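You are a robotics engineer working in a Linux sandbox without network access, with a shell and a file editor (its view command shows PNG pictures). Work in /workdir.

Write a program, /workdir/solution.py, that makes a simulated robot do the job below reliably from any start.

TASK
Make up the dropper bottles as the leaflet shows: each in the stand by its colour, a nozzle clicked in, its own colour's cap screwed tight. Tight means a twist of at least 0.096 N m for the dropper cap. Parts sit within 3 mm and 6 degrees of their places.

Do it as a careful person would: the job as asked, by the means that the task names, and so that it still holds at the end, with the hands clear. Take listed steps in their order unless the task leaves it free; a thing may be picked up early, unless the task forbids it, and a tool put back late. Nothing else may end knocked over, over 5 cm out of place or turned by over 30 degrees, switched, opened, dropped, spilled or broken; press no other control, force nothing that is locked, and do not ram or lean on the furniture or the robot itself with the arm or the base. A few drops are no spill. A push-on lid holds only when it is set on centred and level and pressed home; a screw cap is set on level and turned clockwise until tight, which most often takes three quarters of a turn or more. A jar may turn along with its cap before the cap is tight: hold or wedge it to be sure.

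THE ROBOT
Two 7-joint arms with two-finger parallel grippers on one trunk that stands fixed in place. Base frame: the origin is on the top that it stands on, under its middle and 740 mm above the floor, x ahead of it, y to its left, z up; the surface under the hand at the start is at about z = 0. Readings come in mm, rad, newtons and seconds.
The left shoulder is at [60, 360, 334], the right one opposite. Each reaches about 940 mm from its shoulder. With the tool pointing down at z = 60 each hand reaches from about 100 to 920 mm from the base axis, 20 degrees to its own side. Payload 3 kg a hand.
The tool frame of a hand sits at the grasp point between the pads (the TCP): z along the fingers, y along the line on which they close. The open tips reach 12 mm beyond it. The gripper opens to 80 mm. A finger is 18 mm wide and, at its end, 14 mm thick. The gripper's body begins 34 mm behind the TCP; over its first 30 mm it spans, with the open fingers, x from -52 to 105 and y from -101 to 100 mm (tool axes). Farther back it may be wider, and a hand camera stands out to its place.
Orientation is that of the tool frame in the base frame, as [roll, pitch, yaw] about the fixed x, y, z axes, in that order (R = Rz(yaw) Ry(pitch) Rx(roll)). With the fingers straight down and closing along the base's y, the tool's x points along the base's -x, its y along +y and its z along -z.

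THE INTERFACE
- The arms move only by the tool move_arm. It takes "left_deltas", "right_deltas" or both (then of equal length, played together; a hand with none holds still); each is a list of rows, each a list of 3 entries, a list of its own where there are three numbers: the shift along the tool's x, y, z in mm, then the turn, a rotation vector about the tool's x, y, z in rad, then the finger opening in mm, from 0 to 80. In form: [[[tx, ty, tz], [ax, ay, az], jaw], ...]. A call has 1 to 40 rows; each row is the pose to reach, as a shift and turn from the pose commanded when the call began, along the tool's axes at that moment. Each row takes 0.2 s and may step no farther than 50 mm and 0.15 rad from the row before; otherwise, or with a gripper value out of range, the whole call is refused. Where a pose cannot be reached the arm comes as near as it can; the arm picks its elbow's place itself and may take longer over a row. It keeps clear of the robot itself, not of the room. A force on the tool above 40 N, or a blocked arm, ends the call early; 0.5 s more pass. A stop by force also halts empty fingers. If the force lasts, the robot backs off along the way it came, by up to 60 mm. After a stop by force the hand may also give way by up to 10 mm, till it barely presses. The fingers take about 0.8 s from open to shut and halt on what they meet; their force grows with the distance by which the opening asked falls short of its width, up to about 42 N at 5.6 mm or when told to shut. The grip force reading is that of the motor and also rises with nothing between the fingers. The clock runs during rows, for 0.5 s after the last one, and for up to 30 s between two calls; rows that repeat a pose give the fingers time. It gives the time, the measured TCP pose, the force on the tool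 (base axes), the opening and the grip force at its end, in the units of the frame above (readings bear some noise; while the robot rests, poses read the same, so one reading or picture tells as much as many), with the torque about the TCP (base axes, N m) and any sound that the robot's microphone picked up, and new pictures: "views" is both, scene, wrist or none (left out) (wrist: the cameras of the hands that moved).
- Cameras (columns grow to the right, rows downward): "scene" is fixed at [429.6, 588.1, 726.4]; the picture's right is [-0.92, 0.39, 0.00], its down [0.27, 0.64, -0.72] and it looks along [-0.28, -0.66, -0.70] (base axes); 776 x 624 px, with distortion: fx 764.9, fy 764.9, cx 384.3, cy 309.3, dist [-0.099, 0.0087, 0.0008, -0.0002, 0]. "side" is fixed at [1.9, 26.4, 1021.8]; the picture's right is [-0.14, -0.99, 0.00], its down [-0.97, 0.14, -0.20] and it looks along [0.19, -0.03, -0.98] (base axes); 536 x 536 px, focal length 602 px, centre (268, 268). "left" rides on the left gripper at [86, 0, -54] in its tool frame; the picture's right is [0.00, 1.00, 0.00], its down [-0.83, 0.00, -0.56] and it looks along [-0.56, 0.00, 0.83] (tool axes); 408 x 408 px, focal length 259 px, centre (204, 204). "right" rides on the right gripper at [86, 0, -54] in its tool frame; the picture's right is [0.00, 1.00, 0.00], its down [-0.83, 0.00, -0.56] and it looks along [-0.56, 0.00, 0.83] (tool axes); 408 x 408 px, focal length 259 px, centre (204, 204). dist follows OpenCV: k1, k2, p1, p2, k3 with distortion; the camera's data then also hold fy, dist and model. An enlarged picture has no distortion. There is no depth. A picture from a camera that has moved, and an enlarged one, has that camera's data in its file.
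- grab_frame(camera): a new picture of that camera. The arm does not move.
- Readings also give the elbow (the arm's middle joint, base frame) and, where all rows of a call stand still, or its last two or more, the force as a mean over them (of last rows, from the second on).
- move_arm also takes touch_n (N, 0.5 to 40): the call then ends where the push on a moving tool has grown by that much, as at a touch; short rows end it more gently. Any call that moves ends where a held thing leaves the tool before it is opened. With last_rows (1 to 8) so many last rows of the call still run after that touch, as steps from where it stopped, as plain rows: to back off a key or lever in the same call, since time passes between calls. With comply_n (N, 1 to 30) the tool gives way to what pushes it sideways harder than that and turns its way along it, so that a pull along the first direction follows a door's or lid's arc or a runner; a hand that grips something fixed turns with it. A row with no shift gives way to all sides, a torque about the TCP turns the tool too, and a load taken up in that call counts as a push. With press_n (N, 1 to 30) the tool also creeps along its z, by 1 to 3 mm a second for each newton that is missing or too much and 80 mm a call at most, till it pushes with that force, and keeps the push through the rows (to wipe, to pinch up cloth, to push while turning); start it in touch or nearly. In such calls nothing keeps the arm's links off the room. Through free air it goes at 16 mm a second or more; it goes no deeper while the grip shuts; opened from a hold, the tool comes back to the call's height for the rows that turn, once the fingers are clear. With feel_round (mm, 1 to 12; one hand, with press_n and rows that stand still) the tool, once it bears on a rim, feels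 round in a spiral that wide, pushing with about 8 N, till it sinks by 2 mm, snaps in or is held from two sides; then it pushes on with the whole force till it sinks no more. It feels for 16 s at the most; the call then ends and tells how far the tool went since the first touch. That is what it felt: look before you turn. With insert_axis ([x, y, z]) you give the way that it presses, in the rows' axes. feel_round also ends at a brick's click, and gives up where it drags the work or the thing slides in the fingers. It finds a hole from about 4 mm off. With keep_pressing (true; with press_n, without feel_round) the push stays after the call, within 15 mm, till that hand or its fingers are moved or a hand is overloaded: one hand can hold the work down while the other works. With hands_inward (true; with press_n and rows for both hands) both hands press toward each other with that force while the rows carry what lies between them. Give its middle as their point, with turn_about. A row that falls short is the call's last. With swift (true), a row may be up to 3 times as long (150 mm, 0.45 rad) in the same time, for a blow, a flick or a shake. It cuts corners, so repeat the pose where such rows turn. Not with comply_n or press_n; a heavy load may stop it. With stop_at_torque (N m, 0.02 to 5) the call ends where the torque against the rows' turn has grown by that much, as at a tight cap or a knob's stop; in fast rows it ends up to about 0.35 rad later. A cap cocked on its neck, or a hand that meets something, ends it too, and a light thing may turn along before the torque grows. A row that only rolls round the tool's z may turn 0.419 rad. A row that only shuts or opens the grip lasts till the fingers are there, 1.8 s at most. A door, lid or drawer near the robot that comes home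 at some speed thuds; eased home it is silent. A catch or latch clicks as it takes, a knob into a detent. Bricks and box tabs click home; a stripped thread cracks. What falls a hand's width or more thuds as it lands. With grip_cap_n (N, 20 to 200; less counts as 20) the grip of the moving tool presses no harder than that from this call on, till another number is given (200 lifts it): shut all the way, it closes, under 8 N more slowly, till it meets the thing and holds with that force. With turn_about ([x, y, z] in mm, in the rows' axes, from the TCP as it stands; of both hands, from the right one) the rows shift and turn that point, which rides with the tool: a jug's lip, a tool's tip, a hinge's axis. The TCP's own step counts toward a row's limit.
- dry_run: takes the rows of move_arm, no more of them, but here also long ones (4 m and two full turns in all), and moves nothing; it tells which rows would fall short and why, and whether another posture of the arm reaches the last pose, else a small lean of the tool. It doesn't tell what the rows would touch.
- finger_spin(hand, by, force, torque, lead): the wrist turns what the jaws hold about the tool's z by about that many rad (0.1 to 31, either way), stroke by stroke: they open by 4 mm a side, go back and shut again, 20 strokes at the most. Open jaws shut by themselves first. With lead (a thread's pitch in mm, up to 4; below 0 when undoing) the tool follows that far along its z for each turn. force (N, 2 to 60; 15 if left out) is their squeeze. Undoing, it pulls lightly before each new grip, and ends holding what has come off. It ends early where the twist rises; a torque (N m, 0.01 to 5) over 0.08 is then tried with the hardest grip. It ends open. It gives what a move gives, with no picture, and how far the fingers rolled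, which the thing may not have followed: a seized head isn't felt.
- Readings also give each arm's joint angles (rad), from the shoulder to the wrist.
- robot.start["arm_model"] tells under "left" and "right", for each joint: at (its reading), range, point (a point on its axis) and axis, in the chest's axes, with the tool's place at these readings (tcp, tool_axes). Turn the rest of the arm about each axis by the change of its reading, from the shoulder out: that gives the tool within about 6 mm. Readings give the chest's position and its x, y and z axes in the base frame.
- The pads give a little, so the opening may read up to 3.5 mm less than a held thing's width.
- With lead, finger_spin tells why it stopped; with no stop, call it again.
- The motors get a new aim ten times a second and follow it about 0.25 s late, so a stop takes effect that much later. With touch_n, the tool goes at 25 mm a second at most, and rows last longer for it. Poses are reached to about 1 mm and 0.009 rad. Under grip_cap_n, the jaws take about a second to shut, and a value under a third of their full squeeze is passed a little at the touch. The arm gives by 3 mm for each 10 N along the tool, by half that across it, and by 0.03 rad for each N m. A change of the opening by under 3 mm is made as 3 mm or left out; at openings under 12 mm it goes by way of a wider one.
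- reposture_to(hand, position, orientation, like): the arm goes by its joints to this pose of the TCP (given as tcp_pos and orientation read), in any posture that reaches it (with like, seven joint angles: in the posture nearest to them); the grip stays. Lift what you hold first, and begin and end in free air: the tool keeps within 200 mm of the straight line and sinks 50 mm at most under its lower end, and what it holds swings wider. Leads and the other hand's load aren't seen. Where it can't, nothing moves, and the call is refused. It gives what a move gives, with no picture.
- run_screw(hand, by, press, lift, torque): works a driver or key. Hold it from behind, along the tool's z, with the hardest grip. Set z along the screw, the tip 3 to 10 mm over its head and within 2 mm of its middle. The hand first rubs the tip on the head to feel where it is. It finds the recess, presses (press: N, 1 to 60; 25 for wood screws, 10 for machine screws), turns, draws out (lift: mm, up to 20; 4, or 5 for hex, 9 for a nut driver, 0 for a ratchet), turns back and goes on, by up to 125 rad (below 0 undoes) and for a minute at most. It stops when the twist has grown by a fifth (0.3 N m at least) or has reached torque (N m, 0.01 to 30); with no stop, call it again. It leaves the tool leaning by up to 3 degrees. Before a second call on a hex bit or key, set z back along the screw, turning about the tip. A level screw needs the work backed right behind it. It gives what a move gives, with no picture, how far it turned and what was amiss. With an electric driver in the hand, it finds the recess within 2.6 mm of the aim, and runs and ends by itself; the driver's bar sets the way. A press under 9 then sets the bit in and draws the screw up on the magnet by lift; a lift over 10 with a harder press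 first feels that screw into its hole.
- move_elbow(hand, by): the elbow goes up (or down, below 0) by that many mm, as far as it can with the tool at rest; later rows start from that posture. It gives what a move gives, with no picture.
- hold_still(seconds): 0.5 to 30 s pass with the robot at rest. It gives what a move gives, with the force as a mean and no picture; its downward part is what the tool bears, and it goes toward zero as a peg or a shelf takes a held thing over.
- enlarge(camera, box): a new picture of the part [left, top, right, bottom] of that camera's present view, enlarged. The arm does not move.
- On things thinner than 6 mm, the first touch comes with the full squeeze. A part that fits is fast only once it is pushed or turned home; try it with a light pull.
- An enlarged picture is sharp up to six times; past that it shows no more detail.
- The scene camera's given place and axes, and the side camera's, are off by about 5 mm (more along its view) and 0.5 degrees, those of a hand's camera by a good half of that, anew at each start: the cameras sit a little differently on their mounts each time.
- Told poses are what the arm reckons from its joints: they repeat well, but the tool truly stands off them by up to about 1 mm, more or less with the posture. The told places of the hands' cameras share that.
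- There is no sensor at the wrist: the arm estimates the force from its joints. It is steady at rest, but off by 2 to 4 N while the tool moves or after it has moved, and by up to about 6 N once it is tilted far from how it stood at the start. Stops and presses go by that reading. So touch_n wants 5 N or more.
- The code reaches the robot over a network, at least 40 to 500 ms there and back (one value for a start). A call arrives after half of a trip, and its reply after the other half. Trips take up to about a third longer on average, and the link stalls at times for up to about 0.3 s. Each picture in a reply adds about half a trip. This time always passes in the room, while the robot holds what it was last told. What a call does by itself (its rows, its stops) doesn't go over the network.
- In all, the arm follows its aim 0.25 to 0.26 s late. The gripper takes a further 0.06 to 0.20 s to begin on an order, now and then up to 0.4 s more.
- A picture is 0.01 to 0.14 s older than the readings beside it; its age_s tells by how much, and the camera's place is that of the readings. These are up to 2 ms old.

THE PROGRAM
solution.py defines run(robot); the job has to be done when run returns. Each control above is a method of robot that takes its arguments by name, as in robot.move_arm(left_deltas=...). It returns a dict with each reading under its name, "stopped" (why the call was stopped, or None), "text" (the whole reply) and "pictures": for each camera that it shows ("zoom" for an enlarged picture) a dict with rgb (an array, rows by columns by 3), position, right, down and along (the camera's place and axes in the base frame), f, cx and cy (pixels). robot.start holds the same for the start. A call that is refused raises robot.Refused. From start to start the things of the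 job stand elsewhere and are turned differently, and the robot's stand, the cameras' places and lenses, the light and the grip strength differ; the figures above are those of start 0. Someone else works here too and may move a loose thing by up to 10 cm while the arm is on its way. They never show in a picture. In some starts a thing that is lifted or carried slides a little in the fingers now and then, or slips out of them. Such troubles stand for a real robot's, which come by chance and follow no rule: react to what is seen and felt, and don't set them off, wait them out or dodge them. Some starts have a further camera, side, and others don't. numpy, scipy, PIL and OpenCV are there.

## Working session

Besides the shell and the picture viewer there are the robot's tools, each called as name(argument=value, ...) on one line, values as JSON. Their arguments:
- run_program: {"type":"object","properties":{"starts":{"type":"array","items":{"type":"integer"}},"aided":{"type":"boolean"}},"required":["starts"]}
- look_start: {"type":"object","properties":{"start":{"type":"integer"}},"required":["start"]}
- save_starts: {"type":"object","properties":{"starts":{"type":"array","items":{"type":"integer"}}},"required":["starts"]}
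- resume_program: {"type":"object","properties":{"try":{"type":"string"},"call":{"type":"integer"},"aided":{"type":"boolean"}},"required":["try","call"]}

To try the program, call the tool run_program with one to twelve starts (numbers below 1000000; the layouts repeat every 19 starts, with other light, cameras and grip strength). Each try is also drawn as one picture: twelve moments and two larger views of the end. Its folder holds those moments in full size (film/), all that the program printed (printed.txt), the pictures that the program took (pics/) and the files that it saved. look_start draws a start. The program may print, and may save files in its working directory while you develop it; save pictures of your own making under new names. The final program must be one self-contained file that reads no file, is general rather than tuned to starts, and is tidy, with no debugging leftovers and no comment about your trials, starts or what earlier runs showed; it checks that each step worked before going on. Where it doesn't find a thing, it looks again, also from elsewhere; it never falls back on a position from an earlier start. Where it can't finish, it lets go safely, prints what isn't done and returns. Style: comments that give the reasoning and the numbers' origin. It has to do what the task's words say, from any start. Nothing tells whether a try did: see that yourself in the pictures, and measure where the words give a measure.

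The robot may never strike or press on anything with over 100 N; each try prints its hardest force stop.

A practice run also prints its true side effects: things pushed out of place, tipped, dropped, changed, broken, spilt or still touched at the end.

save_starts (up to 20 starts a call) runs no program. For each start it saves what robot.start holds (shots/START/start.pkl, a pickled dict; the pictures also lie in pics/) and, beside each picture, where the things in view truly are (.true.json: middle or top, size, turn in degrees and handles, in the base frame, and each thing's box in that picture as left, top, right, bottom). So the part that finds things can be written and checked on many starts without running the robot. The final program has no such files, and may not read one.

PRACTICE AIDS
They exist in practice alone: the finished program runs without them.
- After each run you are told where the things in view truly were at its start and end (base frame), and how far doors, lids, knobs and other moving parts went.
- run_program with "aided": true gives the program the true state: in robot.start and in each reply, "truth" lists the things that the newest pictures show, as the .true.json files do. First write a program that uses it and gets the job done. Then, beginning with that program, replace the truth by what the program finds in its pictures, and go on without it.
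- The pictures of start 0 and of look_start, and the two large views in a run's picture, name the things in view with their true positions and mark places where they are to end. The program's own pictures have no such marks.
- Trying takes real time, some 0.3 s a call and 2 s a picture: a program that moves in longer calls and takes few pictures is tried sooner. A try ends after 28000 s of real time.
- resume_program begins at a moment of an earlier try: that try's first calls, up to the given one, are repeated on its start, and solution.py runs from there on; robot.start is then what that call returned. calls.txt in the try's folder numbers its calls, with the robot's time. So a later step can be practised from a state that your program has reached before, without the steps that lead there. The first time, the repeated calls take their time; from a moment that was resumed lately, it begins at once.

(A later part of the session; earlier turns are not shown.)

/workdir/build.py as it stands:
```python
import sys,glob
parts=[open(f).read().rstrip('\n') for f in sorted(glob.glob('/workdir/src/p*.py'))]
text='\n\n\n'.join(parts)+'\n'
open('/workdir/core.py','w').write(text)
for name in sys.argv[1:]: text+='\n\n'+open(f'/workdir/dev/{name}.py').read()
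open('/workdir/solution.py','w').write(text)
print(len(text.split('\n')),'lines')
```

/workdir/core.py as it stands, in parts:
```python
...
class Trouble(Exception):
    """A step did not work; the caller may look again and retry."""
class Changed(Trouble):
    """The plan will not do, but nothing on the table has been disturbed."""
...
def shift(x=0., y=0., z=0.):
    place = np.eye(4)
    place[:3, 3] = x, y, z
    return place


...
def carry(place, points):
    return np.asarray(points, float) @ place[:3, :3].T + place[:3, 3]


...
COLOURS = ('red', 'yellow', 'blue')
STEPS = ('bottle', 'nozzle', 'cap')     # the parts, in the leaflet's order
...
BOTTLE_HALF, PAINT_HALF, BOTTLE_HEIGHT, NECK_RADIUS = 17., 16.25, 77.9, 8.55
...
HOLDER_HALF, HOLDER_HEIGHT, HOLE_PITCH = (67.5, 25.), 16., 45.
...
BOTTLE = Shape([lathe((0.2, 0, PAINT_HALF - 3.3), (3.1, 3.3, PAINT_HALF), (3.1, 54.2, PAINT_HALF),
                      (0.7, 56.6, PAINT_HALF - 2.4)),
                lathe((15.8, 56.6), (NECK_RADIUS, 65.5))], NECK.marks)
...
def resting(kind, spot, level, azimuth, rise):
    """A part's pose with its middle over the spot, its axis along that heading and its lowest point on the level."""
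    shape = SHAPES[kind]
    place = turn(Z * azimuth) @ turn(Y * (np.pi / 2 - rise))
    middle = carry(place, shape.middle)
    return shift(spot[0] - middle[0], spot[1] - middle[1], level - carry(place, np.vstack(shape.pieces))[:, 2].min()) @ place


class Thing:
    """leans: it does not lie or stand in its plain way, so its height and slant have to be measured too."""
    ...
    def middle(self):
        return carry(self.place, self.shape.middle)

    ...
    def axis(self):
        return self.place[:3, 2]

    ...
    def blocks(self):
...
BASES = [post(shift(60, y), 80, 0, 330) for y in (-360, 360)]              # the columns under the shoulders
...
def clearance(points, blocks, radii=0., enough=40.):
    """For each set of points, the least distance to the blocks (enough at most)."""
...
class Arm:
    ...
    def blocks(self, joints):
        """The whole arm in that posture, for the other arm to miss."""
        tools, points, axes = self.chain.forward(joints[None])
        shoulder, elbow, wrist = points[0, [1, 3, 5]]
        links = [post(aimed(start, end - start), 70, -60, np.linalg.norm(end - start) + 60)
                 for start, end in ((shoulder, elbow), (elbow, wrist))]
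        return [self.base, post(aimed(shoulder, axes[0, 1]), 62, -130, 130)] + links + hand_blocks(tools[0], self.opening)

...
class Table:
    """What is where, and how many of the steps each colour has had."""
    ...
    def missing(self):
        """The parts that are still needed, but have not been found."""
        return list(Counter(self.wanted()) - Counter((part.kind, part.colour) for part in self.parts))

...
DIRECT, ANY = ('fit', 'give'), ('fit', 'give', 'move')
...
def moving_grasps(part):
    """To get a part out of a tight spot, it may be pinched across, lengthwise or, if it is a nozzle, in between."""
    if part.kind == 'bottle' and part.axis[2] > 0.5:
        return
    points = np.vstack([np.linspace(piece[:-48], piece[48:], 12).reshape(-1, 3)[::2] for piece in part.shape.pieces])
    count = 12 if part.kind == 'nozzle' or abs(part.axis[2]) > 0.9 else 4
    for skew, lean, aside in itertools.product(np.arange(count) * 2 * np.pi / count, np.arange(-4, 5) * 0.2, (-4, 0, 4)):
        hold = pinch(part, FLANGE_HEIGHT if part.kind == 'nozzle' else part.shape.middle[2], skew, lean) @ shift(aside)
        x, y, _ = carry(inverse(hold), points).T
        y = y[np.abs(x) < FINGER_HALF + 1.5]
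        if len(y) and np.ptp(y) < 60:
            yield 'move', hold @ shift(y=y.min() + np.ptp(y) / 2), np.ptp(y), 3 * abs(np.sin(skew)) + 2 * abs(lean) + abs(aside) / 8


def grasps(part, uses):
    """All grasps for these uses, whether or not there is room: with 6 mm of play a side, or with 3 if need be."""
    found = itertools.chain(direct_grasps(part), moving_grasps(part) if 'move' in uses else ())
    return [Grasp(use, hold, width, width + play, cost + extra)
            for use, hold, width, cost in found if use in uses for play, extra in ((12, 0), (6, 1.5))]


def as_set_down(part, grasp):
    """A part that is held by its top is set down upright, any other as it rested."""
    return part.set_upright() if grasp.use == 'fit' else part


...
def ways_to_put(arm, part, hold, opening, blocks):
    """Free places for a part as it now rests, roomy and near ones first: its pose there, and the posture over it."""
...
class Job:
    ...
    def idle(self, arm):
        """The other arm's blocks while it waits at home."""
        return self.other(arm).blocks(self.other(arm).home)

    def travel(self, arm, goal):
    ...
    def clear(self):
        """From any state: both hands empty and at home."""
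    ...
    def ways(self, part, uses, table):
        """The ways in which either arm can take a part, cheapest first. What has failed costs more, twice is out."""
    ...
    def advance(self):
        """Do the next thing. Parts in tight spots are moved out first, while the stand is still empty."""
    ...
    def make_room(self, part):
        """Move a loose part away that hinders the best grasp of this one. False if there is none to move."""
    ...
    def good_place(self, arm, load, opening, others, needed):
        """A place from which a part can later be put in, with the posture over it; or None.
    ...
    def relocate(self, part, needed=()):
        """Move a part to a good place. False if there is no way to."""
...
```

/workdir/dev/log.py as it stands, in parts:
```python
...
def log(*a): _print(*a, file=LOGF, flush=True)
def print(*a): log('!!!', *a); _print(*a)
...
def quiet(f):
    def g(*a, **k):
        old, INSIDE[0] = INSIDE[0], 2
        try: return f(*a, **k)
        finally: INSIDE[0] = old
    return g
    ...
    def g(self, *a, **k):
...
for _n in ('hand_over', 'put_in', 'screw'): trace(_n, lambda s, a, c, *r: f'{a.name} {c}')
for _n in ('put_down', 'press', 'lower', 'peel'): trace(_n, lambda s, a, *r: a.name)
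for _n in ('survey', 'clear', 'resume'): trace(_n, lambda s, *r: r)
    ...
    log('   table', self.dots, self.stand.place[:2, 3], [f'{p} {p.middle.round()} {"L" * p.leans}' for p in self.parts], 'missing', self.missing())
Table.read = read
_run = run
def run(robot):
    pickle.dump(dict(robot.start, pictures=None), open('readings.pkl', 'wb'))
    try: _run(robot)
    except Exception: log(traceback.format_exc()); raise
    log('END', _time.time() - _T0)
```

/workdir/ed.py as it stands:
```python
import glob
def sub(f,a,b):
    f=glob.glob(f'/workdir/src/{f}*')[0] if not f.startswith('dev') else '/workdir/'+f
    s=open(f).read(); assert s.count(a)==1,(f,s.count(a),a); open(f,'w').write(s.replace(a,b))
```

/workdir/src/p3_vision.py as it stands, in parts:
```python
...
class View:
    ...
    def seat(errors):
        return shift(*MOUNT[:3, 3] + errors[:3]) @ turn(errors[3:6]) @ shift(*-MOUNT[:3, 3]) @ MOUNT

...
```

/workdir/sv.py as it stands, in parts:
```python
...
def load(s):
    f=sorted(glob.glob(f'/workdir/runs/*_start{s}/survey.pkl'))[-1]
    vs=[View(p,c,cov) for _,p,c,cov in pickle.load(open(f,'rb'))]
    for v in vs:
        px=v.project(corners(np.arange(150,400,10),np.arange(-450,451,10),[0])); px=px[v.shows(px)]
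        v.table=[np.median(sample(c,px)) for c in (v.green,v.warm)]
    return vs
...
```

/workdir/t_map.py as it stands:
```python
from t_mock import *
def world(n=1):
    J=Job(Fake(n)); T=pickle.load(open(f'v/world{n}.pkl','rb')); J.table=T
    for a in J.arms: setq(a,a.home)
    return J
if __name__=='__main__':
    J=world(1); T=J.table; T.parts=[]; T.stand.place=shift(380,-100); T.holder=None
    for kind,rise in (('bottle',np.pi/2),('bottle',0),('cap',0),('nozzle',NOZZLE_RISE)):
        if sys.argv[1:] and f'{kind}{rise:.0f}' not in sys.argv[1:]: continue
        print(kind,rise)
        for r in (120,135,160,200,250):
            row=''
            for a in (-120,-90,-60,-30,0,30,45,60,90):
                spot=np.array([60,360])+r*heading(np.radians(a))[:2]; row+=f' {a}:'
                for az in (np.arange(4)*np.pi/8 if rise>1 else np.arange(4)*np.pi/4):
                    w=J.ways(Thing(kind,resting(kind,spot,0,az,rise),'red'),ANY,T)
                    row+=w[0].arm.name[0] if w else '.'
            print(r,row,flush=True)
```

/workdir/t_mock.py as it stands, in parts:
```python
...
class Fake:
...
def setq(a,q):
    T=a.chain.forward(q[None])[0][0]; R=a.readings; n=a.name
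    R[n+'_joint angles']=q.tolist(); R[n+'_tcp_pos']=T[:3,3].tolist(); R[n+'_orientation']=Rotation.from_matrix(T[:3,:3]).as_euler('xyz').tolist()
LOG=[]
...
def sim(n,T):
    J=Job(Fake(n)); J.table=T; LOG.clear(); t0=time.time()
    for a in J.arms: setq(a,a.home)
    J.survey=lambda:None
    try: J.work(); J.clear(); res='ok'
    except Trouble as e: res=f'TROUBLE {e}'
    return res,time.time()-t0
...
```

```bash
cd /workdir && cat > /tmp/e4.py <<'E'
from ed import sub
sub('p6', "raise Trouble(f'there is no free way for the {arm.name} arm')", "raise Changed(f'there is no free way for the {arm.name} arm')")
sub('p5', "table.parts, table.stage = [], dict.fromkeys(COLOURS, STEPS.index(kind) + 1)", "table.parts, table.stage = [], {colour: max(done, STEPS.index(kind) + 1) for colour, done in self.stage.items()}")
sub('p7', "if not any(self.make_room(part) for part in due):", "if not any(self.make_room(part) or self.unseat(part) for part in due):")
sub('p7', '''    # ------------------------------------------------------------ handling parts
''', '''    def unseat(self, part):
        """Take an open bottle out of the stand again if a part has fallen beside it. False if that does not help."""
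        table = self.table
        for colour in [colour for colour in COLOURS if table.stage[colour] == 1 and part.lowest > HOLDER_HEIGHT]:
            bottle, table.stage[colour] = Thing('bottle', table.seat('bottle', colour), colour), 0
            helps = self.ways(part, ANY, table)
            table.parts.append(bottle)
            if helps and self.relocate(bottle):
                return True
            table.parts.remove(bottle)
            table.stage[colour] = 1
        return False

    # ------------------------------------------------------------ handling parts
''')
sub('p7', '''    def good_place(self, arm, load, opening, others, needed):
        """A place from which a part can later be put in, with the posture over it; or None.

        It is clear of the other loose parts, and of the blocks that mark room needed for something else.
''', '''    def good_places(self, arm, load, opening, others, needed):
        """Places from which a part can later be put in, each with the posture over it.

        They are clear of the other loose parts, and of the blocks that mark room needed for something else.
''')
sub('p7', '''                return place, joints
        return None
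''', '''                yield place, joints
''')
sub('p7', "if self.good_place(way.arm, (as_set_down(part, grasp), grasp.hold), grasp.opening, others, needed):", "if any(self.good_places(way.arm, (as_set_down(part, grasp), grasp.hold), grasp.opening, others, needed)):")
sub('p7', '''        found = (self.good_place(arm, arm.load, arm.opening + 12, self.table.parts, needed)
                 or next(ways_to_put(arm, part, hold, arm.opening + 12, self.table.blocks() + self.idle(arm)), None))
        if not found:
            raise Trouble(f'there is no free place for the {part}')
        place, joints = found
        self.travel(arm, joints)
''', '''        good = self.good_places(arm, arm.load, arm.opening + 12, self.table.parts, needed)
        free = ways_to_put(arm, part, hold, arm.opening + 12, self.table.blocks() + self.idle(arm))
        for place, joints in itertools.chain(itertools.islice(good, 12), itertools.islice(free, 24)):
            with contextlib.suppress(Changed):      # no way leads there
                self.travel(arm, joints)
                break
        else:
            raise Trouble(f'there is no free place for the {part}')
''')
sub('p0', "import copy\n", "import contextlib\nimport copy\n")
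E
PYTHONPATH=.:$PYTHONPATH python /tmp/e4.py && python build.py log && cat > /tmp/c.py <<'E'
from t_map import *
T=pickle.load(open('v/table14.pkl','rb'))
Job.measure_resting=lambda s,p,v,r=8:None
res,t=sim(14,T); print(res,round(t),' '.join(LOG).replace('> ','>'))
# lying bottles here and there
rng=np.random.default_rng(1)
for k in range(10):
    T=pickle.load(open(f'v/world{k}.pkl','rb')); b=[p for p in T.parts if p.kind=='bottle'][0]
    T.parts=[b]; T.stage={c:int(c!=b.colour) for c in COLOURS}
    while True:
        spot=(rng.uniform(150,430),rng.uniform(-400,400)); b.place=resting('bottle',spot,0,rng.uniform(0,6.3),0)
        if clearance(carry(b.place,np.vstack(BOTTLE.pieces))[None],T.blocks(b)+BASES)[0]>3: break
    J=Job(Fake(k)); J.table=T; LOG.clear(); t0=time.time()
    for a in J.arms: setq(a,a.home)
    try:
        for _ in range(4):
            if T.stage[b.colour]==0: J.advance()
    except Trouble as e: LOG.append(f'TROUBLE {e}')
    print(k,round(time.time()-t0),' '.join(LOG).replace('> ','>').replace('\n',''),T.stage[b.colour],flush=True)
E
PYTHONPATH=.:$PYTHONPATH python /tmp/c.py;  python t_mock.py q 11
```

```text
2098 lines
ok 17 
   red bottle[218.   3.] r:fit/34/2.3 >PUT[260. 200.] 
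   nozzle[254.  -8.] r:move/30/10.5 >>>>>PUT[340. 360.] 
   red bottle[260. 200.] r:fit/34/1.3 >>
   nozzle[340. 360.] r:give/12/0.4 >meet[390. -10. 106.] >>>>>>
   yellow cap[ 257. -362.] l:give/26/0.8 >>meet[390.  10. 106.] >>>>>>>roll5.0 
   red cap[ 377. -362.] l:give/26/1.9 >>>meet[390.  10. 106.] >>>>>>>>roll5.0 
   blue cap[379.  37.] r:give/26/3.0 >meet[390. -80. 106.] >>>>>>>>roll5.0 >
0 2    red bottle[293. 360.] r:move/34/0.3 >>>PUT[260. 240.]    red bottle[260. 240.] r:fit/34/3.7 >>>> 1
1 2    blue bottle[382. -73.] r:move/9/5.1 >>>>PUT[ 380. -360.]    blue bottle[ 380. -360.] r:fit/34/4.3 >>>> 1
2 10    blue bottle[158. 203.] r:move/34/3.8 >>>PUT[340. 320.]    blue bottle[340. 320.] l:fit/34/6.6 >>>>>> 1
3 3    blue bottle[242. 231.] r:move/34/0.3 >>PUT[300. 280.]    blue bottle[300. 280.] r:fit/34/3.5 >>>> 1
4 2    red bottle[ 277. -293.] l:move/34/0.3 >PUT[ 300. -280.]    red bottle[ 300. -280.] l:fit/34/3.4 >>>>> 1
5 2    blue bottle[ 207. -190.] l:move/34/0.3 >>PUT[ 300. -280.]    blue bottle[ 300. -280.] l:fit/34/5.1 >>> 1
6 1    blue bottle[419. 180.] r:fit/34/3.4 >>>> 1
7 1    blue bottle[ 227. -271.] l:fit/34/3.6 >>> 1
8 3    blue bottle[ 295. -307.] l:move/34/0.3 >>PUT[ 300. -320.]    blue bottle[ 300. -320.] l:fit/34/3.6 >>>> 1
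9 2    blue bottle[161.  23.] r:move/34/1.0 >>>>PUT[300. 280.]    blue bottle[300. 280.] r:fit/34/3.6 >>>> 1
== 11 ok 28 
   red cap[ 529. -290.] r:move/26/3.8 >>PUT[ 460. -280.] 
```

```bash
cd /workdir && python - <<'E'
from core import *
b=Thing('bottle',resting('bottle',(300,0),0,0.3,0),'red')
print(sorted({(round(g.width,1),round(g.cost,1)) for g in grasps(b,['move'])})[:60])
print(np.abs(np.vstack(BOTTLE.pieces)).max(0), b.lowest, b.middle)
E
```

```text
[(np.float64(8.9), np.float64(3.0)), (np.float64(8.9), np.float64(4.5)), (np.float64(32.5), np.float64(0.0)), (np.float64(32.5), np.float64(0.4)), (np.float64(32.5), np.float64(0.5)), (np.float64(32.5), np.float64(0.8)), (np.float64(32.5), np.float64(0.9)), (np.float64(32.5), np.float64(1.2)), (np.float64(32.5), np.float64(1.3)), (np.float64(32.5), np.float64(1.5)), (np.float64(32.5), np.float64(1.6)), (np.float64(32.5), np.float64(1.7)), (np.float64(32.5), np.float64(1.9)), (np.float64(32.5), np.float64(2.0)), (np.float64(32.5), np.float64(2.1)), (np.float64(32.5), np.float64(2.3)), (np.float64(32.5), np.float64(2.4)), (np.float64(32.5), np.float64(2.7)), (np.float64(32.5), np.float64(2.8)), (np.float64(32.5), np.float64(3.1)), (np.float64(32.5), np.float64(3.2)), (np.float64(32.5), np.float64(3.6))]
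[16.24336266 16.24336266 65.5       ] 0.0 [300.           0.          16.24336266]
```

```bash
cd /workdir && cat > /tmp/e5.py <<'E'
from ed import sub
sub('p2', '''    middle = carry(place, shape.middle)
    return shift(spot[0] - middle[0], spot[1] - middle[1], level - carry(place, np.vstack(shape.pieces))[:, 2].min()) @ place
''', '''    x, y, _ = carry(place, shape.middle)
    wall = (BOTTLE_HALF - PAINT_HALF) * np.cos(rise) * (kind == 'bottle')
    return shift(spot[0] - x, spot[1] - y, level + wall - carry(place, np.vstack(shape.pieces))[:, 2].min()) @ place
''')
sub('p6', '''    count = 12 if part.kind == 'nozzle' or abs(part.axis[2]) > 0.9 else 4
''', '''    count = 2 if part.kind == 'bottle' else 12 if part.kind == 'nozzle' or abs(part.axis[2]) > 0.9 else 4
    wall = 2 * (BOTTLE_HALF - PAINT_HALF) * (part.kind == 'bottle')
''')
sub('p6', '''            yield 'move', hold @ shift(y=y.min() + np.ptp(y) / 2), np.ptp(y), 3 * abs(np.sin(skew)) + 2 * abs(lean) + abs(aside) / 8
''', '''            cost = 3 * abs(np.sin(skew)) + 2 * abs(lean) + abs(aside) / 8
            yield 'move', hold @ shift(y=y.min() + np.ptp(y) / 2), np.ptp(y) + wall, cost
''')
sub('dev/log.py', "for _n in ('put_down', 'press', 'lower', 'peel')", "for _n in ('put_down', 'press', 'lower', 'peel', 'check_hold')")
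sub('dev/log.py', "Table.read = read\n", '''Table.read = read
_search = Table.search
def search(self, views):
    quiet(_search)(self, views)
    log('   table searched', [f'{p} {p.middle.round()} {p.axis} {"L" * p.leans}' for p in self.parts], 'missing', self.missing())
Table.search = search
''')
E
PYTHONPATH=.:$PYTHONPATH python /tmp/e5.py && python build.py log && python t_mock.py q 6
```

```text
2106 lines
== 6 ok 21 
```

run_program(starts=[19,22,23,24,26,27,29,30,37,33,34,35])

```text
start 19: the program ran to its end; ended at 180 s after 138 calls; force stops 0; side effects: dropper red nozzle is still touched; picture: runs/038_start19/film.png
truly, at the start (base frame, mm): bottle stand middle [172.0, 28.0, 13.0], turned 131.0 degrees; paint bottle middle [129.0, 237.0, 39.0], turned 61.0 degrees; paint bottle middle [321.0, 211.0, 39.0], turned 42.0 degrees; paint bottle middle [238.0, 222.0, 39.0], turned -115.0 degrees; dropper nozzle middle [138.0, -169.0, 6.0], turned 164.0 degrees; dropper cap middle [357.0, -293.0, 13.0], turned -48.0 degrees; dropper nozzle middle [327.0, -87.0, 6.0], turned 26.0 degrees; dropper cap middle [257.0, -365.0, 13.0], turned 110.0 degrees; dropper nozzle middle [367.0, -227.0, 6.0], turned -22.0 degrees; dropper cap middle [253.0, -273.0, 13.0], turned 103.0 degrees; dropper leaflet middle [503.0, 30.0, 133.0], turned -89.0 degrees; paint pot middle [530.0, -470.0, 44.0], turned -93.0 degrees; box lid middle [495.0, 460.0, 147.0], turned -90.0 degrees; paint pot middle [480.0, -560.0, 44.0], turned -66.0 degrees; nozzle holder middle [213.0, -195.0, 8.0], turned -86.0 degrees; storage box middle [495.0, 460.0, 76.0], turned -90.0 degrees
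truly, at the end (base frame, mm): bottle stand middle [172.0, 28.0, 13.0], turned 131.0 degrees; paint bottle middle [129.0, 237.0, 39.0], turned 61.0 degrees; paint bottle middle [321.0, 211.0, 39.0], turned 42.0 degrees; paint bottle middle [238.0, 222.0, 39.0], turned -115.0 degrees; dropper nozzle middle [138.0, -169.0, 45.0], turned 163.0 degrees; dropper cap middle [357.0, -293.0, 13.0], turned -48.0 degrees; dropper nozzle middle [327.0, -87.0, 6.0], turned 26.0 degrees; dropper cap middle [302.0, -359.0, 13.0], turned 19.0 degrees; dropper nozzle middle [367.0, -227.0, 6.0], turned -22.0 degrees; dropper cap middle [253.0, -273.0, 13.0], turned 103.0 degrees; nozzle holder middle [213.0, -195.0, 8.0], turned -86.0 degrees; dropper leaflet middle [503.0, 30.0, 133.0], turned -89.0 degrees
there is no free place for the nozzle; looking again
there is no free place for the nozzle; looking again
there is no free place for the nozzle; looking again
there is no free place for the nozzle; looking again
there is no free place for the nozzle; looking again
there is no free place for the nozzle; looking again
there is no free place for the nozzle; looking again
there is no free place for the nozzle; looking again
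there is no free place for the nozzle
there is no free place for the nozzle
there is no free place for the nozzle
Not done: red bottle, red nozzle, red cap, yellow bottle, yellow nozzle, yellow cap, blue bottle, blue nozzle, blue cap

start 22: the program ran to its end; ended at 1145 s after 940 calls; force stops 0; side effects: none; picture: runs/038_start22/film.png
truly, at the start (base frame, mm): bottle stand middle [311.0, 5.0, 13.0], turned -90.0 degrees; paint bottle middle [96.0, 80.0, 39.0], turned -172.0 degrees; paint bottle middle [276.0, 207.0, 39.0], turned 44.0 degrees; paint bottle middle [205.0, 67.0, 39.0], turned 20.0 degrees; dropper nozzle middle [210.0, -149.0, 6.0], turned 144.0 degrees; dropper cap middle [401.0, -243.0, 13.0], turned 9.0 degrees; dropper nozzle middle [285.0, -220.0, 6.0], turned 165.0 degrees; dropper cap middle [190.0, -295.0, 13.0], turned -9.0 degrees; dropper nozzle middle [414.0, 11.0, 6.0], turned 45.0 degrees; dropper cap middle [271.0, -319.0, 13.0], turned 173.0 degrees; box lid middle [595.0, 460.0, 147.0], turned -90.0 degrees; dropper leaflet middle [549.0, -19.0, 133.0], turned -89.0 degrees; storage box middle [595.0, 460.0, 76.0], turned -90.0 degrees; paint pot middle [630.0, -470.0, 44.0], turned -93.0 degrees; paint pot middle [580.0, -560.0, 44.0], turned -66.0 degrees; nozzle holder middle [330.0, -175.0, 8.0], turned -90.0 degrees
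truly, at the end (base frame, mm): bottle stand middle [311.0, 5.0, 13.0], turned -90.0 degrees; paint bottle middle [320.0, 69.0, 43.0], turned -90.0 degrees; paint bottle middle [237.0, 249.0, 17.0], turned 41.0 degrees; paint bottle middle [242.0, 23.0, 26.0], turned 52.0 degrees; dropper nozzle middle [210.0, -149.0, 6.0], turned 144.0 degrees; dropper cap middle [420.0, -317.0, 13.0], turned 99.0 degrees; dropper nozzle middle [285.0, -220.0, 6.0], turned 165.0 degrees; dropper cap middle [190.0, -295.0, 13.0], turned -9.0 degrees; dropper nozzle middle [340.0, 360.0, 6.0], turned 45.0 degrees; dropper cap middle [271.0, -319.0, 13.0], turned 173.0 degrees; box lid middle [595.0, 460.0, 147.0], turned -90.0 degrees
the yellow bottle slipped out of the right hand; looking again
the blue bottle slipped out of the right hand; looking again
the blue bottle slipped out of the right hand; looking again
there is no way to take the yellow bottle; looking again
there is no way to take the yellow bottle; looking again
there is no way to take the yellow bottle; looking again
there is no way to take the yellow bottle; looking again
there is no way to take the yellow bottle; looking again
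there is no way to take the yellow bottle; looking again
there is no way to take the yellow bottle; looking again
there is no way to take the yellow bottle; looking again
there is no way to take the yellow bottle; looking again
Not done: red nozzle, red cap, yellow bottle, yellow nozzle, yellow cap, blue bottle, blue nozzle, blue cap

start 23: the program ran to its end; ended at 2704 s after 1932 calls; force stops 0; side effects: none; picture: runs/038_start23/film.png
truly, at the start (base frame, mm): bottle stand middle [305.0, 58.0, 13.0], turned -19.0 degrees; paint bottle middle [145.0, 209.0, 39.0], turned -179.0 degrees; paint bottle middle [375.0, 171.0, 39.0], turned 7.0 degrees; paint bottle middle [245.0, 205.0, 39.0], turned -113.0 degrees; dropper nozzle middle [199.0, -96.0, 13.0], turned -147.0 degrees; dropper cap middle [386.0, -271.0, 13.0], turned -54.0 degrees; dropper nozzle middle [244.0, -180.0, 6.0], turned -2.0 degrees; dropper cap middle [85.0, -122.0, 13.0], turned 138.0 degrees; dropper nozzle middle [410.0, -192.0, 6.0], turned -61.0 degrees; dropper cap middle [301.0, -230.0, 13.0], turned -138.0 degrees; dropper leaflet middle [536.0, 71.0, 133.0], turned -90.0 degrees; paint pot middle [580.0, -420.0, 44.0], turned -93.0 degrees; paint pot middle [530.0, -510.0, 44.0], turned -66.0 degrees; box lid middle [545.0, 510.0, 147.0], turned -90.0 degrees; nozzle holder middle [277.0, -106.0, 8.0], turned -93.0 degrees; storage box middle [545.0, 510.0, 76.0], turned -90.0 degrees
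truly, at the end (base frame, mm): bottle stand middle [306.0, 58.0, 13.0], turned -19.0 degrees; paint bottle middle [249.0, 89.0, 43.0], turned 161.0 degrees; paint bottle middle [309.0, 67.0, 43.0], turned -19.0 degrees; paint bottle middle [370.0, 46.0, 43.0], turned 71.0 degrees; dropper nozzle middle [370.0, 46.0, 92.0], turned -139.0 degrees; dropper cap middle [248.0, 95.0, 98.0], turned -129.0 degrees; dropper nozzle middle [249.0, 89.0, 92.0], turned 174.0 degrees; dropper cap middle [309.0, 67.0, 90.0], turned -159.0 degrees; dropper nozzle middle [309.0, 67.0, 92.0], turned -155.0 degrees; dropper cap middle [370.0, 46.0, 90.0], turned 56.0 degrees
the red cap does not stand free between the fingers; looking again
no loose cap is to be seen; looking again
no loose cap is to be seen; looking again
no loose cap is to be seen; looking again
no loose cap is to be seen; looking again
no loose cap is to be seen; looking again
no loose cap is to be seen; looking again
no loose cap is to be seen; looking again
no loose cap is to be seen; looking again
no loose cap is to be seen; looking again
Not done: red cap

start 24: the program ran to its end; ended at 1787 s after 1216 calls; force stops 0; side effects: none; picture: runs/038_start24/film.png
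truly, at the start (base frame, mm): bottle stand middle [312.0, 102.0, 13.0], turned -110.0 degrees; paint bottle middle [188.0, 270.0, 39.0], turned 148.0 degrees; paint bottle middle [249.0, 344.0, 39.0], turned -15.0 degrees; paint bottle middle [328.0, 301.0, 39.0], turned 72.0 degrees; dropper nozzle middle [208.0, 63.0, 6.0], turned 69.0 degrees; dropper cap middle [487.0, -127.0, 13.0], turned -151.0 degrees; dropper nozzle middle [387.0, -156.0, 6.0], turned 128.0 degrees; dropper cap middle [218.0, -246.0, 13.0], turned -20.0 degrees; dropper nozzle middle [427.0, -47.0, 6.0], turned 16.0 degrees; dropper cap middle [198.0, -162.0, 13.0], turned -42.0 degrees; box lid middle [595.0, 560.0, 147.0], turned -90.0 degrees; storage box middle [595.0, 560.0, 76.0], turned -90.0 degrees; dropper leaflet middle [561.0, 140.0, 133.0], turned -93.0 degrees; nozzle holder middle [337.0, -98.0, 8.0], turned -94.0 degrees; paint pot middle [630.0, -370.0, 44.0], turned -93.0 degrees
truly, at the end (base frame, mm): bottle stand middle [313.0, 103.0, 13.0], turned -110.0 degrees; paint bottle middle [345.0, 160.0, 43.0], turned -112.0 degrees; paint bottle middle [323.0, 100.0, 43.0], turned -110.0 degrees; paint bottle middle [300.0, 39.0, 43.0], turned 159.0 degrees; dropper nozzle middle [323.0, 100.0, 92.0], turned 161.0 degrees; dropper cap middle [345.0, 160.0, 90.0], turned 68.0 degrees; dropper nozzle middle [345.0, 160.0, 92.0], turned 110.0 degrees; dropper cap middle [323.0, 100.0, 90.0], turned 55.0 degrees; dropper nozzle middle [300.0, 39.0, 92.0], turned 160.0 degrees; dropper cap middle [300.0, 39.0, 90.0], turned 66.0 degrees
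the yellow bottle slipped out of the right hand; looking again
the right arm fell short by 24 mm and 0.02 rad; planning anew
the right arm fell short by 24 mm and 0.01 rad; planning anew
there is no free way for the right arm; planning anew
the yellow cap cannot be taken as planned; planning anew
the yellow cap does not stand free between the fingers; looking again
All three bottles are made up.

start 26: the program ran to its end; ended at 620 s after 672 calls; force stops 0; side effects: none; picture: runs/038_start26/film.png
truly, at the start (base frame, mm): bottle stand middle [291.0, 14.0, 13.0], turned 177.0 degrees; paint bottle middle [403.0, 207.0, 39.0], turned -21.0 degrees; paint bottle middle [341.0, 150.0, 39.0], turned -157.0 degrees; paint bottle middle [232.0, 210.0, 39.0], turned -87.0 degrees; dropper nozzle middle [123.0, -116.0, 6.0], turned 164.0 degrees; dropper cap middle [373.0, -278.0, 13.0], turned 129.0 degrees; dropper nozzle middle [250.0, -136.0, 6.0], turned -109.0 degrees; dropper cap middle [233.0, -269.0, 13.0], turned -67.0 degrees; dropper nozzle middle [438.0, -191.0, 26.0], turned -83.0 degrees; dropper cap middle [247.0, -203.0, 13.0], turned 78.0 degrees; dropper leaflet middle [566.0, 70.0, 133.0], turned -87.0 degrees; paint pot middle [630.0, -470.0, 44.0], turned -93.0 degrees; box lid middle [595.0, 460.0, 147.0], turned -90.0 degrees; paint pot middle [580.0, -560.0, 44.0], turned -66.0 degrees; storage box middle [595.0, 460.0, 76.0], turned -90.0 degrees; nozzle holder middle [393.0, -196.0, 8.0], turned -83.0 degrees
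truly, at the end (base frame, mm): bottle stand middle [291.0, 14.0, 13.0], turned 177.0 degrees; paint bottle middle [274.0, 111.0, 17.0], turned -174.0 degrees; paint bottle middle [290.0, 5.0, 43.0], turned 177.0 degrees; paint bottle middle [227.0, 8.0, 43.0], turned -3.0 degrees; dropper nozzle middle [123.0, -116.0, 6.0], turned 164.0 degrees; dropper cap middle [373.0, -278.0, 13.0], turned 129.0 degrees; dropper nozzle middle [250.0, -136.0, 6.0], turned -109.0 degrees; dropper cap middle [233.0, -269.0, 13.0], turned -67.0 degrees; dropper nozzle middle [438.0, -191.0, 26.0], turned -83.0 degrees; dropper cap middle [247.0, -203.0, 13.0], turned 78.0 degrees; box lid middle [595.0, 460.0, 147.0], turned -90.0 degrees
the red bottle has slid in the right hand; planning anew
the red bottle slipped out of the right hand; looking again
there is no way to take the red bottle; looking again
there is no way to take the red bottle; looking again
there is no way to take the red bottle; looking again
there is no way to take the red bottle; looking again
there is no way to take the red bottle; looking again
there is no way to take the red bottle; looking again
there is no way to take the red bottle; looking again
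there is no way to take the red bottle; looking again
Not done: red bottle, red nozzle, red cap, yellow nozzle, yellow cap, blue nozzle, blue cap

start 27: the program ran to its end; ended at 1652 s after 1094 calls; force stops 0; side effects: none; picture: runs/038_start27/film.png
truly, at the start (base frame, mm): bottle stand middle [308.0, 86.0, 13.0], turned -114.0 degrees; paint bottle middle [171.0, 193.0, 39.0], turned -74.0 degrees; paint bottle middle [406.0, 269.0, 39.0], turned 73.0 degrees; paint bottle middle [272.0, 264.0, 39.0], turned -114.0 degrees; dropper nozzle middle [285.0, -229.0, 6.0], turned -44.0 degrees; dropper cap middle [547.0, -246.0, 13.0], turned 102.0 degrees; dropper nozzle middle [281.0, -77.0, 26.0], turned -86.0 degrees; dropper cap middle [180.0, -154.0, 13.0], turned -73.0 degrees; dropper nozzle middle [355.0, -53.0, 6.0], turned 23.0 degrees; dropper cap middle [391.0, -204.0, 13.0], turned -80.0 degrees; dropper leaflet middle [592.0, 145.0, 133.0], turned -85.0 degrees; paint pot middle [630.0, -370.0, 44.0], turned -93.0 degrees; paint pot middle [580.0, -460.0, 44.0], turned -66.0 degrees; box lid middle [595.0, 560.0, 147.0], turned -90.0 degrees; nozzle holder middle [281.0, -77.0, 8.0], turned -86.0 degrees; storage box middle [595.0, 560.0, 76.0], turned -90.0 degrees
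truly, at the end (base frame, mm): bottle stand middle [310.0, 88.0, 13.0], turned -114.0 degrees; paint bottle middle [346.0, 141.0, 43.0], turned 66.0 degrees; paint bottle middle [319.0, 83.0, 43.0], turned 156.0 degrees; paint bottle middle [293.0, 25.0, 43.0], turned 66.0 degrees; dropper nozzle middle [346.0, 141.0, 92.0], turned -147.0 degrees; dropper cap middle [346.0, 141.0, 90.0], turned 66.0 degrees; dropper nozzle middle [293.0, 25.0, 92.0], turned -85.0 degrees; dropper cap middle [319.0, 83.0, 90.0], turned 67.0 degrees; dropper nozzle middle [319.0, 83.0, 92.0], turned 61.0 degrees; dropper cap middle [293.0, 25.0, 90.0], turned 66.0 degrees
the left hand did not get hold of the nozzle; looking again
the nozzle has slid in the right hand; planning anew
All three bottles are made up.

start 29: the program ran to its end; ended at 1549 s after 1042 calls; force stops 1, the hardest at 40 N; side effects: none; picture: runs/038_start29/film.png
truly, at the start (base frame, mm): bottle stand middle [356.0, 26.0, 13.0], turned -106.0 degrees; paint bottle middle [271.0, 301.0, 39.0], turned 19.0 degrees; paint bottle middle [270.0, 212.0, 39.0], turned -111.0 degrees; paint bottle middle [213.0, 81.0, 39.0], turned 143.0 degrees; dropper nozzle middle [124.0, -143.0, 6.0], turned -149.0 degrees; dropper cap middle [245.0, -280.0, 13.0], turned -18.0 degrees; dropper nozzle middle [372.0, -265.0, 6.0], turned -121.0 degrees; dropper cap middle [373.0, -328.0, 13.0], turned -51.0 degrees; dropper nozzle middle [437.0, -164.0, 6.0], turned 49.0 degrees; dropper cap middle [206.0, -139.0, 13.0], turned -156.0 degrees; paint pot middle [630.0, -470.0, 44.0], turned -93.0 degrees; box lid middle [595.0, 460.0, 147.0], turned -90.0 degrees; dropper leaflet middle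 [608.0, -112.0, 133.0], turned -91.0 degrees; paint pot middle [580.0, -560.0, 44.0], turned -66.0 degrees; storage box middle [595.0, 460.0, 76.0], turned -90.0 degrees; nozzle holder middle [330.0, -175.0, 8.0], turned -90.0 degrees
truly, at the end (base frame, mm): bottle stand middle [358.0, 27.0, 13.0], turned -106.0 degrees; paint bottle middle [385.0, 85.0, 43.0], turned -16.0 degrees; paint bottle middle [367.0, 24.0, 43.0], turned -108.0 degrees; paint bottle middle [350.0, -37.0, 43.0], turned 74.0 degrees; dropper nozzle middle [385.0, 85.0, 92.0], turned -163.0 degrees; dropper cap middle [385.0, 85.0, 90.0], turned 59.0 degrees; dropper nozzle middle [350.0, -37.0, 92.0], turned 180.0 degrees; dropper cap middle [367.0, 24.0, 90.0], turned 57.0 degrees; dropper nozzle middle [367.0, 24.0, 92.0], turned 175.0 degrees; dropper cap middle [350.0, -37.0, 90.0], turned 43.0 degrees; box lid middle [595.0, 460.0, 147.0], turned -90.0 degrees
the yellow nozzle is not home; looking again
All three bottles are made up.

start 30: the program did not end by itself; ended at 50 s after 72 calls; force stops 0; side effects: none; picture: runs/038_start30/film.png
truly, at the start (base frame, mm): bottle stand middle [257.0, -13.0, 13.0], turned 15.0 degrees; paint bottle middle [185.0, 174.0, 39.0], turned 67.0 degrees; paint bottle middle [416.0, 88.0, 39.0], turned 156.0 degrees; paint bottle middle [255.0, 145.0, 39.0], turned -48.0 degrees; dropper nozzle middle [228.0, -269.0, 6.0], turned 69.0 degrees; dropper cap middle [528.0, -289.0, 13.0], turned 120.0 degrees; dropper nozzle middle [392.0, -309.0, 6.0], turned -124.0 degrees; dropper cap middle [174.0, -201.0, 13.0], turned -47.0 degrees; dropper nozzle middle [421.0, -79.0, 6.0], turned 81.0 degrees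; dropper cap middle [398.0, -357.0, 13.0], turned -22.0 degrees; dropper leaflet middle [604.0, -15.0, 133.0], turned -93.0 degrees; paint pot middle [630.0, -520.0, 44.0], turned -93.0 degrees; nozzle holder middle [330.0, -225.0, 8.0], turned -90.0 degrees; paint pot middle [580.0, -610.0, 44.0], turned -66.0 degrees; box lid middle [595.0, 410.0, 147.0], turned -90.0 degrees; storage box middle [595.0, 410.0, 76.0], turned -90.0 degrees
truly, at the end (base frame, mm): bottle stand middle [257.0, -13.0, 13.0], turned 15.0 degrees; paint bottle middle [185.0, 174.0, 39.0], turned 67.0 degrees; paint bottle middle [416.0, 88.0, 39.0], turned 156.0 degrees; paint bottle middle [255.0, 145.0, 39.0], turned -48.0 degrees; dropper nozzle middle [228.0, -269.0, 6.0], turned 69.0 degrees; dropper cap middle [528.0, -289.0, 13.0], turned 120.0 degrees; dropper nozzle middle [392.0, -309.0, 6.0], turned -124.0 degrees; dropper cap middle [174.0, -201.0, 13.0], turned -47.0 degrees; dropper nozzle middle [421.0, -79.0, 6.0], turned 81.0 degrees; dropper cap middle [398.0, -357.0, 13.0], turned -22.0 degrees; box lid middle [595.0, 410.0, 147.0], turned -90.0 degrees

start 37: the program ran to its end; ended at 110 s after 112 calls; force stops 11, the hardest at 49 N; side effects: dropper red nozzle is still touched; work box lid is still touched; picture: runs/038_start37/film.png
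truly, at the start (base frame, mm): bottle stand middle [265.0, -68.0, 13.0], turned -6.0 degrees; paint bottle middle [247.0, 227.0, 39.0], turned 86.0 degrees; paint bottle middle [364.0, 83.0, 39.0], turned 97.0 degrees; paint bottle middle [301.0, 47.0, 39.0], turned 131.0 degrees; dropper nozzle middle [263.0, -170.0, 6.0], turned -78.0 degrees; dropper cap middle [430.0, -331.0, 13.0], turned -121.0 degrees; dropper nozzle middle [342.0, -179.0, 6.0], turned 1.0 degrees; dropper cap middle [180.0, -171.0, 13.0], turned -164.0 degrees; dropper nozzle middle [404.0, -33.0, 6.0], turned 146.0 degrees; dropper cap middle [353.0, -327.0, 13.0], turned -44.0 degrees; paint pot middle [630.0, -520.0, 44.0], turned -93.0 degrees; box lid middle [595.0, 410.0, 147.0], turned -90.0 degrees; paint pot middle [580.0, -610.0, 44.0], turned -66.0 degrees; dropper leaflet middle [606.0, -122.0, 133.0], turned -87.0 degrees; storage box middle [595.0, 410.0, 76.0], turned -90.0 degrees; nozzle holder middle [330.0, -225.0, 8.0], turned -90.0 degrees
truly, at the end (base frame, mm): bottle stand middle [265.0, -68.0, 13.0], turned -6.0 degrees; paint bottle middle [247.0, 227.0, 39.0], turned 86.0 degrees; paint bottle middle [364.0, 83.0, 39.0], turned 97.0 degrees; paint bottle middle [301.0, 47.0, 39.0], turned 131.0 degrees; dropper nozzle middle [477.0, 195.0, 93.0], turned -94.0 degrees; dropper cap middle [430.0, -331.0, 13.0], turned -121.0 degrees; dropper nozzle middle [342.0, -179.0, 6.0], turned 1.0 degrees; dropper cap middle [180.0, -171.0, 13.0], turned -164.0 degrees; dropper nozzle middle [404.0, -33.0, 6.0], turned 146.0 degrees; dropper cap middle [353.0, -327.0, 13.0], turned -44.0 degrees; storage box middle [604.0, 413.0, 76.0], turned -89.0 degrees; box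 lid middle [604.0, 413.0, 147.0], turned -89.0 degrees; dropper leaflet middle [606.0, -122.0, 133.0], turned -87.0 degrees
the left arm was stopped: stopped (left hand): the force on the tool passed its limit at 40 N (the readings are from after the stop); the commanded pose is now the measured one; looking again
the left arm was stopped: stopped (left hand): the force on the tool passed its limit at 40 N (the readings are from after the stop); the commanded pose is now the measured one; looking again
the left arm was stopped: stopped (left hand): the force on the tool passed its limit at 49 N (the readings are from after the stop); the commanded pose is now the measured one; looking again
the left arm was stopped: stopped (left hand): the force on the tool passed its limit at 40 N (the readings are from after the stop); the commanded pose is now the measured one; looking again
the left arm was stopped: stopped (left hand): the force on the tool passed its limit at 40 N (the readings are from after the stop); the commanded pose is now the measured one; looking again
the left arm was stopped: stopped (left hand): the force on the tool passed its limit at 40 N (the readings are from after the stop); the commanded pose is now the measured one; looking again
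the left arm was stopped: stopped (left hand): the force on the tool passed its limit at 45 N (the readings are from after the stop); the commanded pose is now the measured one; looking again
the left arm was stopped: stopped (left hand): the force on the tool passed its limit at 40 N (the readings are from after the stop); the commanded pose is now the measured one; looking again
the left arm was stopped: stopped (left hand): the force on the tool passed its limit at 45 N (the readings are from after the stop); the commanded pose is now the measured one
the left arm was stopped: stopped (left hand): the force on the tool passed its limit at 43 N (the readings are from after the stop); the commanded pose is now the measured one
the left arm was stopped: stopped (left hand): the force on the tool passed its limit at 40 N (the readings are from after the stop); the commanded pose is now the measured one
Not done: red bottle, red nozzle, red cap, yellow bottle, yellow nozzle, yellow cap, blue bottle, blue nozzle, blue cap

start 33: the program did not end by itself; ended at 47 s after 72 calls; force stops 0; side effects: none; picture: runs/038_start33/film.png
truly, at the start (base frame, mm): bottle stand middle [261.0, -43.0, 13.0], turned -38.0 degrees; paint bottle middle [84.0, 151.0, 39.0], turned 86.0 degrees; paint bottle middle [488.0, 154.0, 39.0], turned -69.0 degrees; paint bottle middle [207.0, 181.0, 39.0], turned 83.0 degrees; dropper nozzle middle [153.0, -246.0, 6.0], turned -154.0 degrees; dropper cap middle [346.0, -383.0, 13.0], turned -106.0 degrees; dropper nozzle middle [405.0, -276.0, 6.0], turned -156.0 degrees; dropper cap middle [246.0, -323.0, 13.0], turned 138.0 degrees; dropper nozzle middle [368.0, -183.0, 6.0], turned 44.0 degrees; dropper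 cap middle [412.0, -222.0, 13.0], turned 138.0 degrees; dropper leaflet middle [563.0, -108.0, 133.0], turned -87.0 degrees; box lid middle [595.0, 410.0, 147.0], turned -90.0 degrees; paint pot middle [630.0, -520.0, 44.0], turned -93.0 degrees; nozzle holder middle [292.0, -216.0, 8.0], turned -93.0 degrees; storage box middle [595.0, 410.0, 76.0], turned -90.0 degrees; paint pot middle [580.0, -610.0, 44.0], turned -66.0 degrees
truly, at the end (base frame, mm): bottle stand middle [261.0, -43.0, 13.0], turned -38.0 degrees; paint bottle middle [84.0, 151.0, 39.0], turned 86.0 degrees; paint bottle middle [488.0, 154.0, 39.0], turned -69.0 degrees; paint bottle middle [207.0, 181.0, 39.0], turned 83.0 degrees; dropper nozzle middle [153.0, -246.0, 6.0], turned -154.0 degrees; dropper cap middle [346.0, -383.0, 13.0], turned -106.0 degrees; dropper nozzle middle [405.0, -276.0, 6.0], turned -156.0 degrees; dropper cap middle [246.0, -323.0, 13.0], turned 138.0 degrees; dropper nozzle middle [368.0, -183.0, 6.0], turned 44.0 degrees; dropper cap middle [412.0, -222.0, 13.0], turned 138.0 degrees; box lid middle [595.0, 410.0, 147.0], turned -90.0 degrees

start 34: the program ran to its end; ended at 229 s after 127 calls; force stops 0; side effects: dropper blue nozzle is still touched; picture: runs/038_start34/film.png
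truly, at the start (base frame, mm): bottle stand middle [261.0, 211.0, 13.0], turned -170.0 degrees; paint bottle middle [177.0, 427.0, 39.0], turned -105.0 degrees; paint bottle middle [385.0, 336.0, 39.0], turned -57.0 degrees; paint bottle middle [280.0, 377.0, 39.0], turned 100.0 degrees; dropper nozzle middle [96.0, 128.0, 6.0], turned -148.0 degrees; dropper cap middle [427.0, -88.0, 13.0], turned 0.0 degrees; dropper nozzle middle [384.0, 88.0, 6.0], turned -17.0 degrees; dropper cap middle [109.0, -21.0, 13.0], turned -93.0 degrees; dropper nozzle middle [459.0, 30.0, 6.0], turned 42.0 degrees; dropper cap middle [179.0, -106.0, 13.0], turned 11.0 degrees; dropper leaflet middle [601.0, 198.0, 133.0], turned -93.0 degrees; nozzle holder middle [330.0, 25.0, 8.0], turned -90.0 degrees; box lid middle [595.0, 660.0, 147.0], turned -90.0 degrees; storage box middle [595.0, 660.0, 76.0], turned -90.0 degrees
truly, at the end (base frame, mm): bottle stand middle [261.0, 211.0, 13.0], turned -170.0 degrees; paint bottle middle [177.0, 427.0, 39.0], turned -105.0 degrees; paint bottle middle [385.0, 336.0, 39.0], turned -57.0 degrees; paint bottle middle [280.0, 377.0, 39.0], turned 100.0 degrees; dropper nozzle middle [96.0, 128.0, 6.0], turned -148.0 degrees; dropper cap middle [427.0, -88.0, 13.0], turned 0.0 degrees; dropper nozzle middle [384.0, 88.0, 6.0], turned -17.0 degrees; dropper cap middle [258.0, -242.0, 13.0], turned -138.0 degrees; dropper nozzle middle [459.0, 30.0, 47.0], turned 41.0 degrees; dropper cap middle [179.0, -106.0, 13.0], turned 11.0 degrees; nozzle holder middle [330.0, 25.0, 8.0], turned -90.0 degrees; dropper leaflet middle [601.0, 198.0, 133.0], turned -93.0 degrees; paint pot middle [630.0, -270.0, 44.0], turned -93.0 degrees; paint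 pot middle [580.0, -360.0, 44.0], turned -66.0 degrees
there is no free place for the nozzle; looking again
there is no free place for the nozzle; looking again
there is no free place for the nozzle; looking again
there is no free place for the nozzle; looking again
there is no free place for the nozzle; looking again
there is no free place for the nozzle; looking again
there is no free place for the nozzle; looking again
there is no free place for the nozzle; looking again
there is no free place for the nozzle
there is no free place for the nozzle
there is no free place for the nozzle
Not done: red bottle, red nozzle, red cap, yellow bottle, yellow nozzle, yellow cap, blue bottle, blue nozzle, blue cap

start 35: the program did not end by itself; ended at 46 s after 72 calls; force stops 0; side effects: none; picture: runs/038_start35/film.png
truly, at the start (base frame, mm): bottle stand middle [231.0, 80.0, 13.0], turned -84.0 degrees; paint bottle middle [159.0, 450.0, 39.0], turned 105.0 degrees; paint bottle middle [326.0, 251.0, 39.0], turned 10.0 degrees; paint bottle middle [233.0, 331.0, 39.0], turned 31.0 degrees; dropper nozzle middle [126.0, 5.0, 6.0], turned 64.0 degrees; dropper cap middle [397.0, -151.0, 13.0], turned 138.0 degrees; dropper nozzle middle [304.0, -110.0, 6.0], turned -54.0 degrees; dropper cap middle [150.0, -153.0, 13.0], turned 140.0 degrees; dropper nozzle middle [321.0, -42.0, 6.0], turned 121.0 degrees; dropper cap middle [291.0, -194.0, 13.0], turned -111.0 degrees; box lid middle [545.0, 560.0, 147.0], turned -90.0 degrees; storage box middle [545.0, 560.0, 76.0], turned -90.0 degrees; dropper leaflet middle [545.0, 122.0, 133.0], turned -86.0 degrees; paint pot middle [580.0, -370.0, 44.0], turned -93.0 degrees; nozzle holder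 middle [280.0, -75.0, 8.0], turned -90.0 degrees
truly, at the end (base frame, mm): bottle stand middle [231.0, 80.0, 13.0], turned -84.0 degrees; paint bottle middle [159.0, 450.0, 39.0], turned 105.0 degrees; paint bottle middle [326.0, 251.0, 39.0], turned 10.0 degrees; paint bottle middle [233.0, 331.0, 39.0], turned 31.0 degrees; dropper nozzle middle [126.0, 5.0, 6.0], turned 64.0 degrees; dropper cap middle [397.0, -151.0, 13.0], turned 138.0 degrees; dropper nozzle middle [304.0, -110.0, 6.0], turned -54.0 degrees; dropper cap middle [150.0, -153.0, 13.0], turned 140.0 degrees; dropper nozzle middle [321.0, -42.0, 6.0], turned 121.0 degrees; dropper cap middle [291.0, -194.0, 13.0], turned -111.0 degrees; box lid middle [545.0, 560.0, 147.0], turned -90.0 degrees
```

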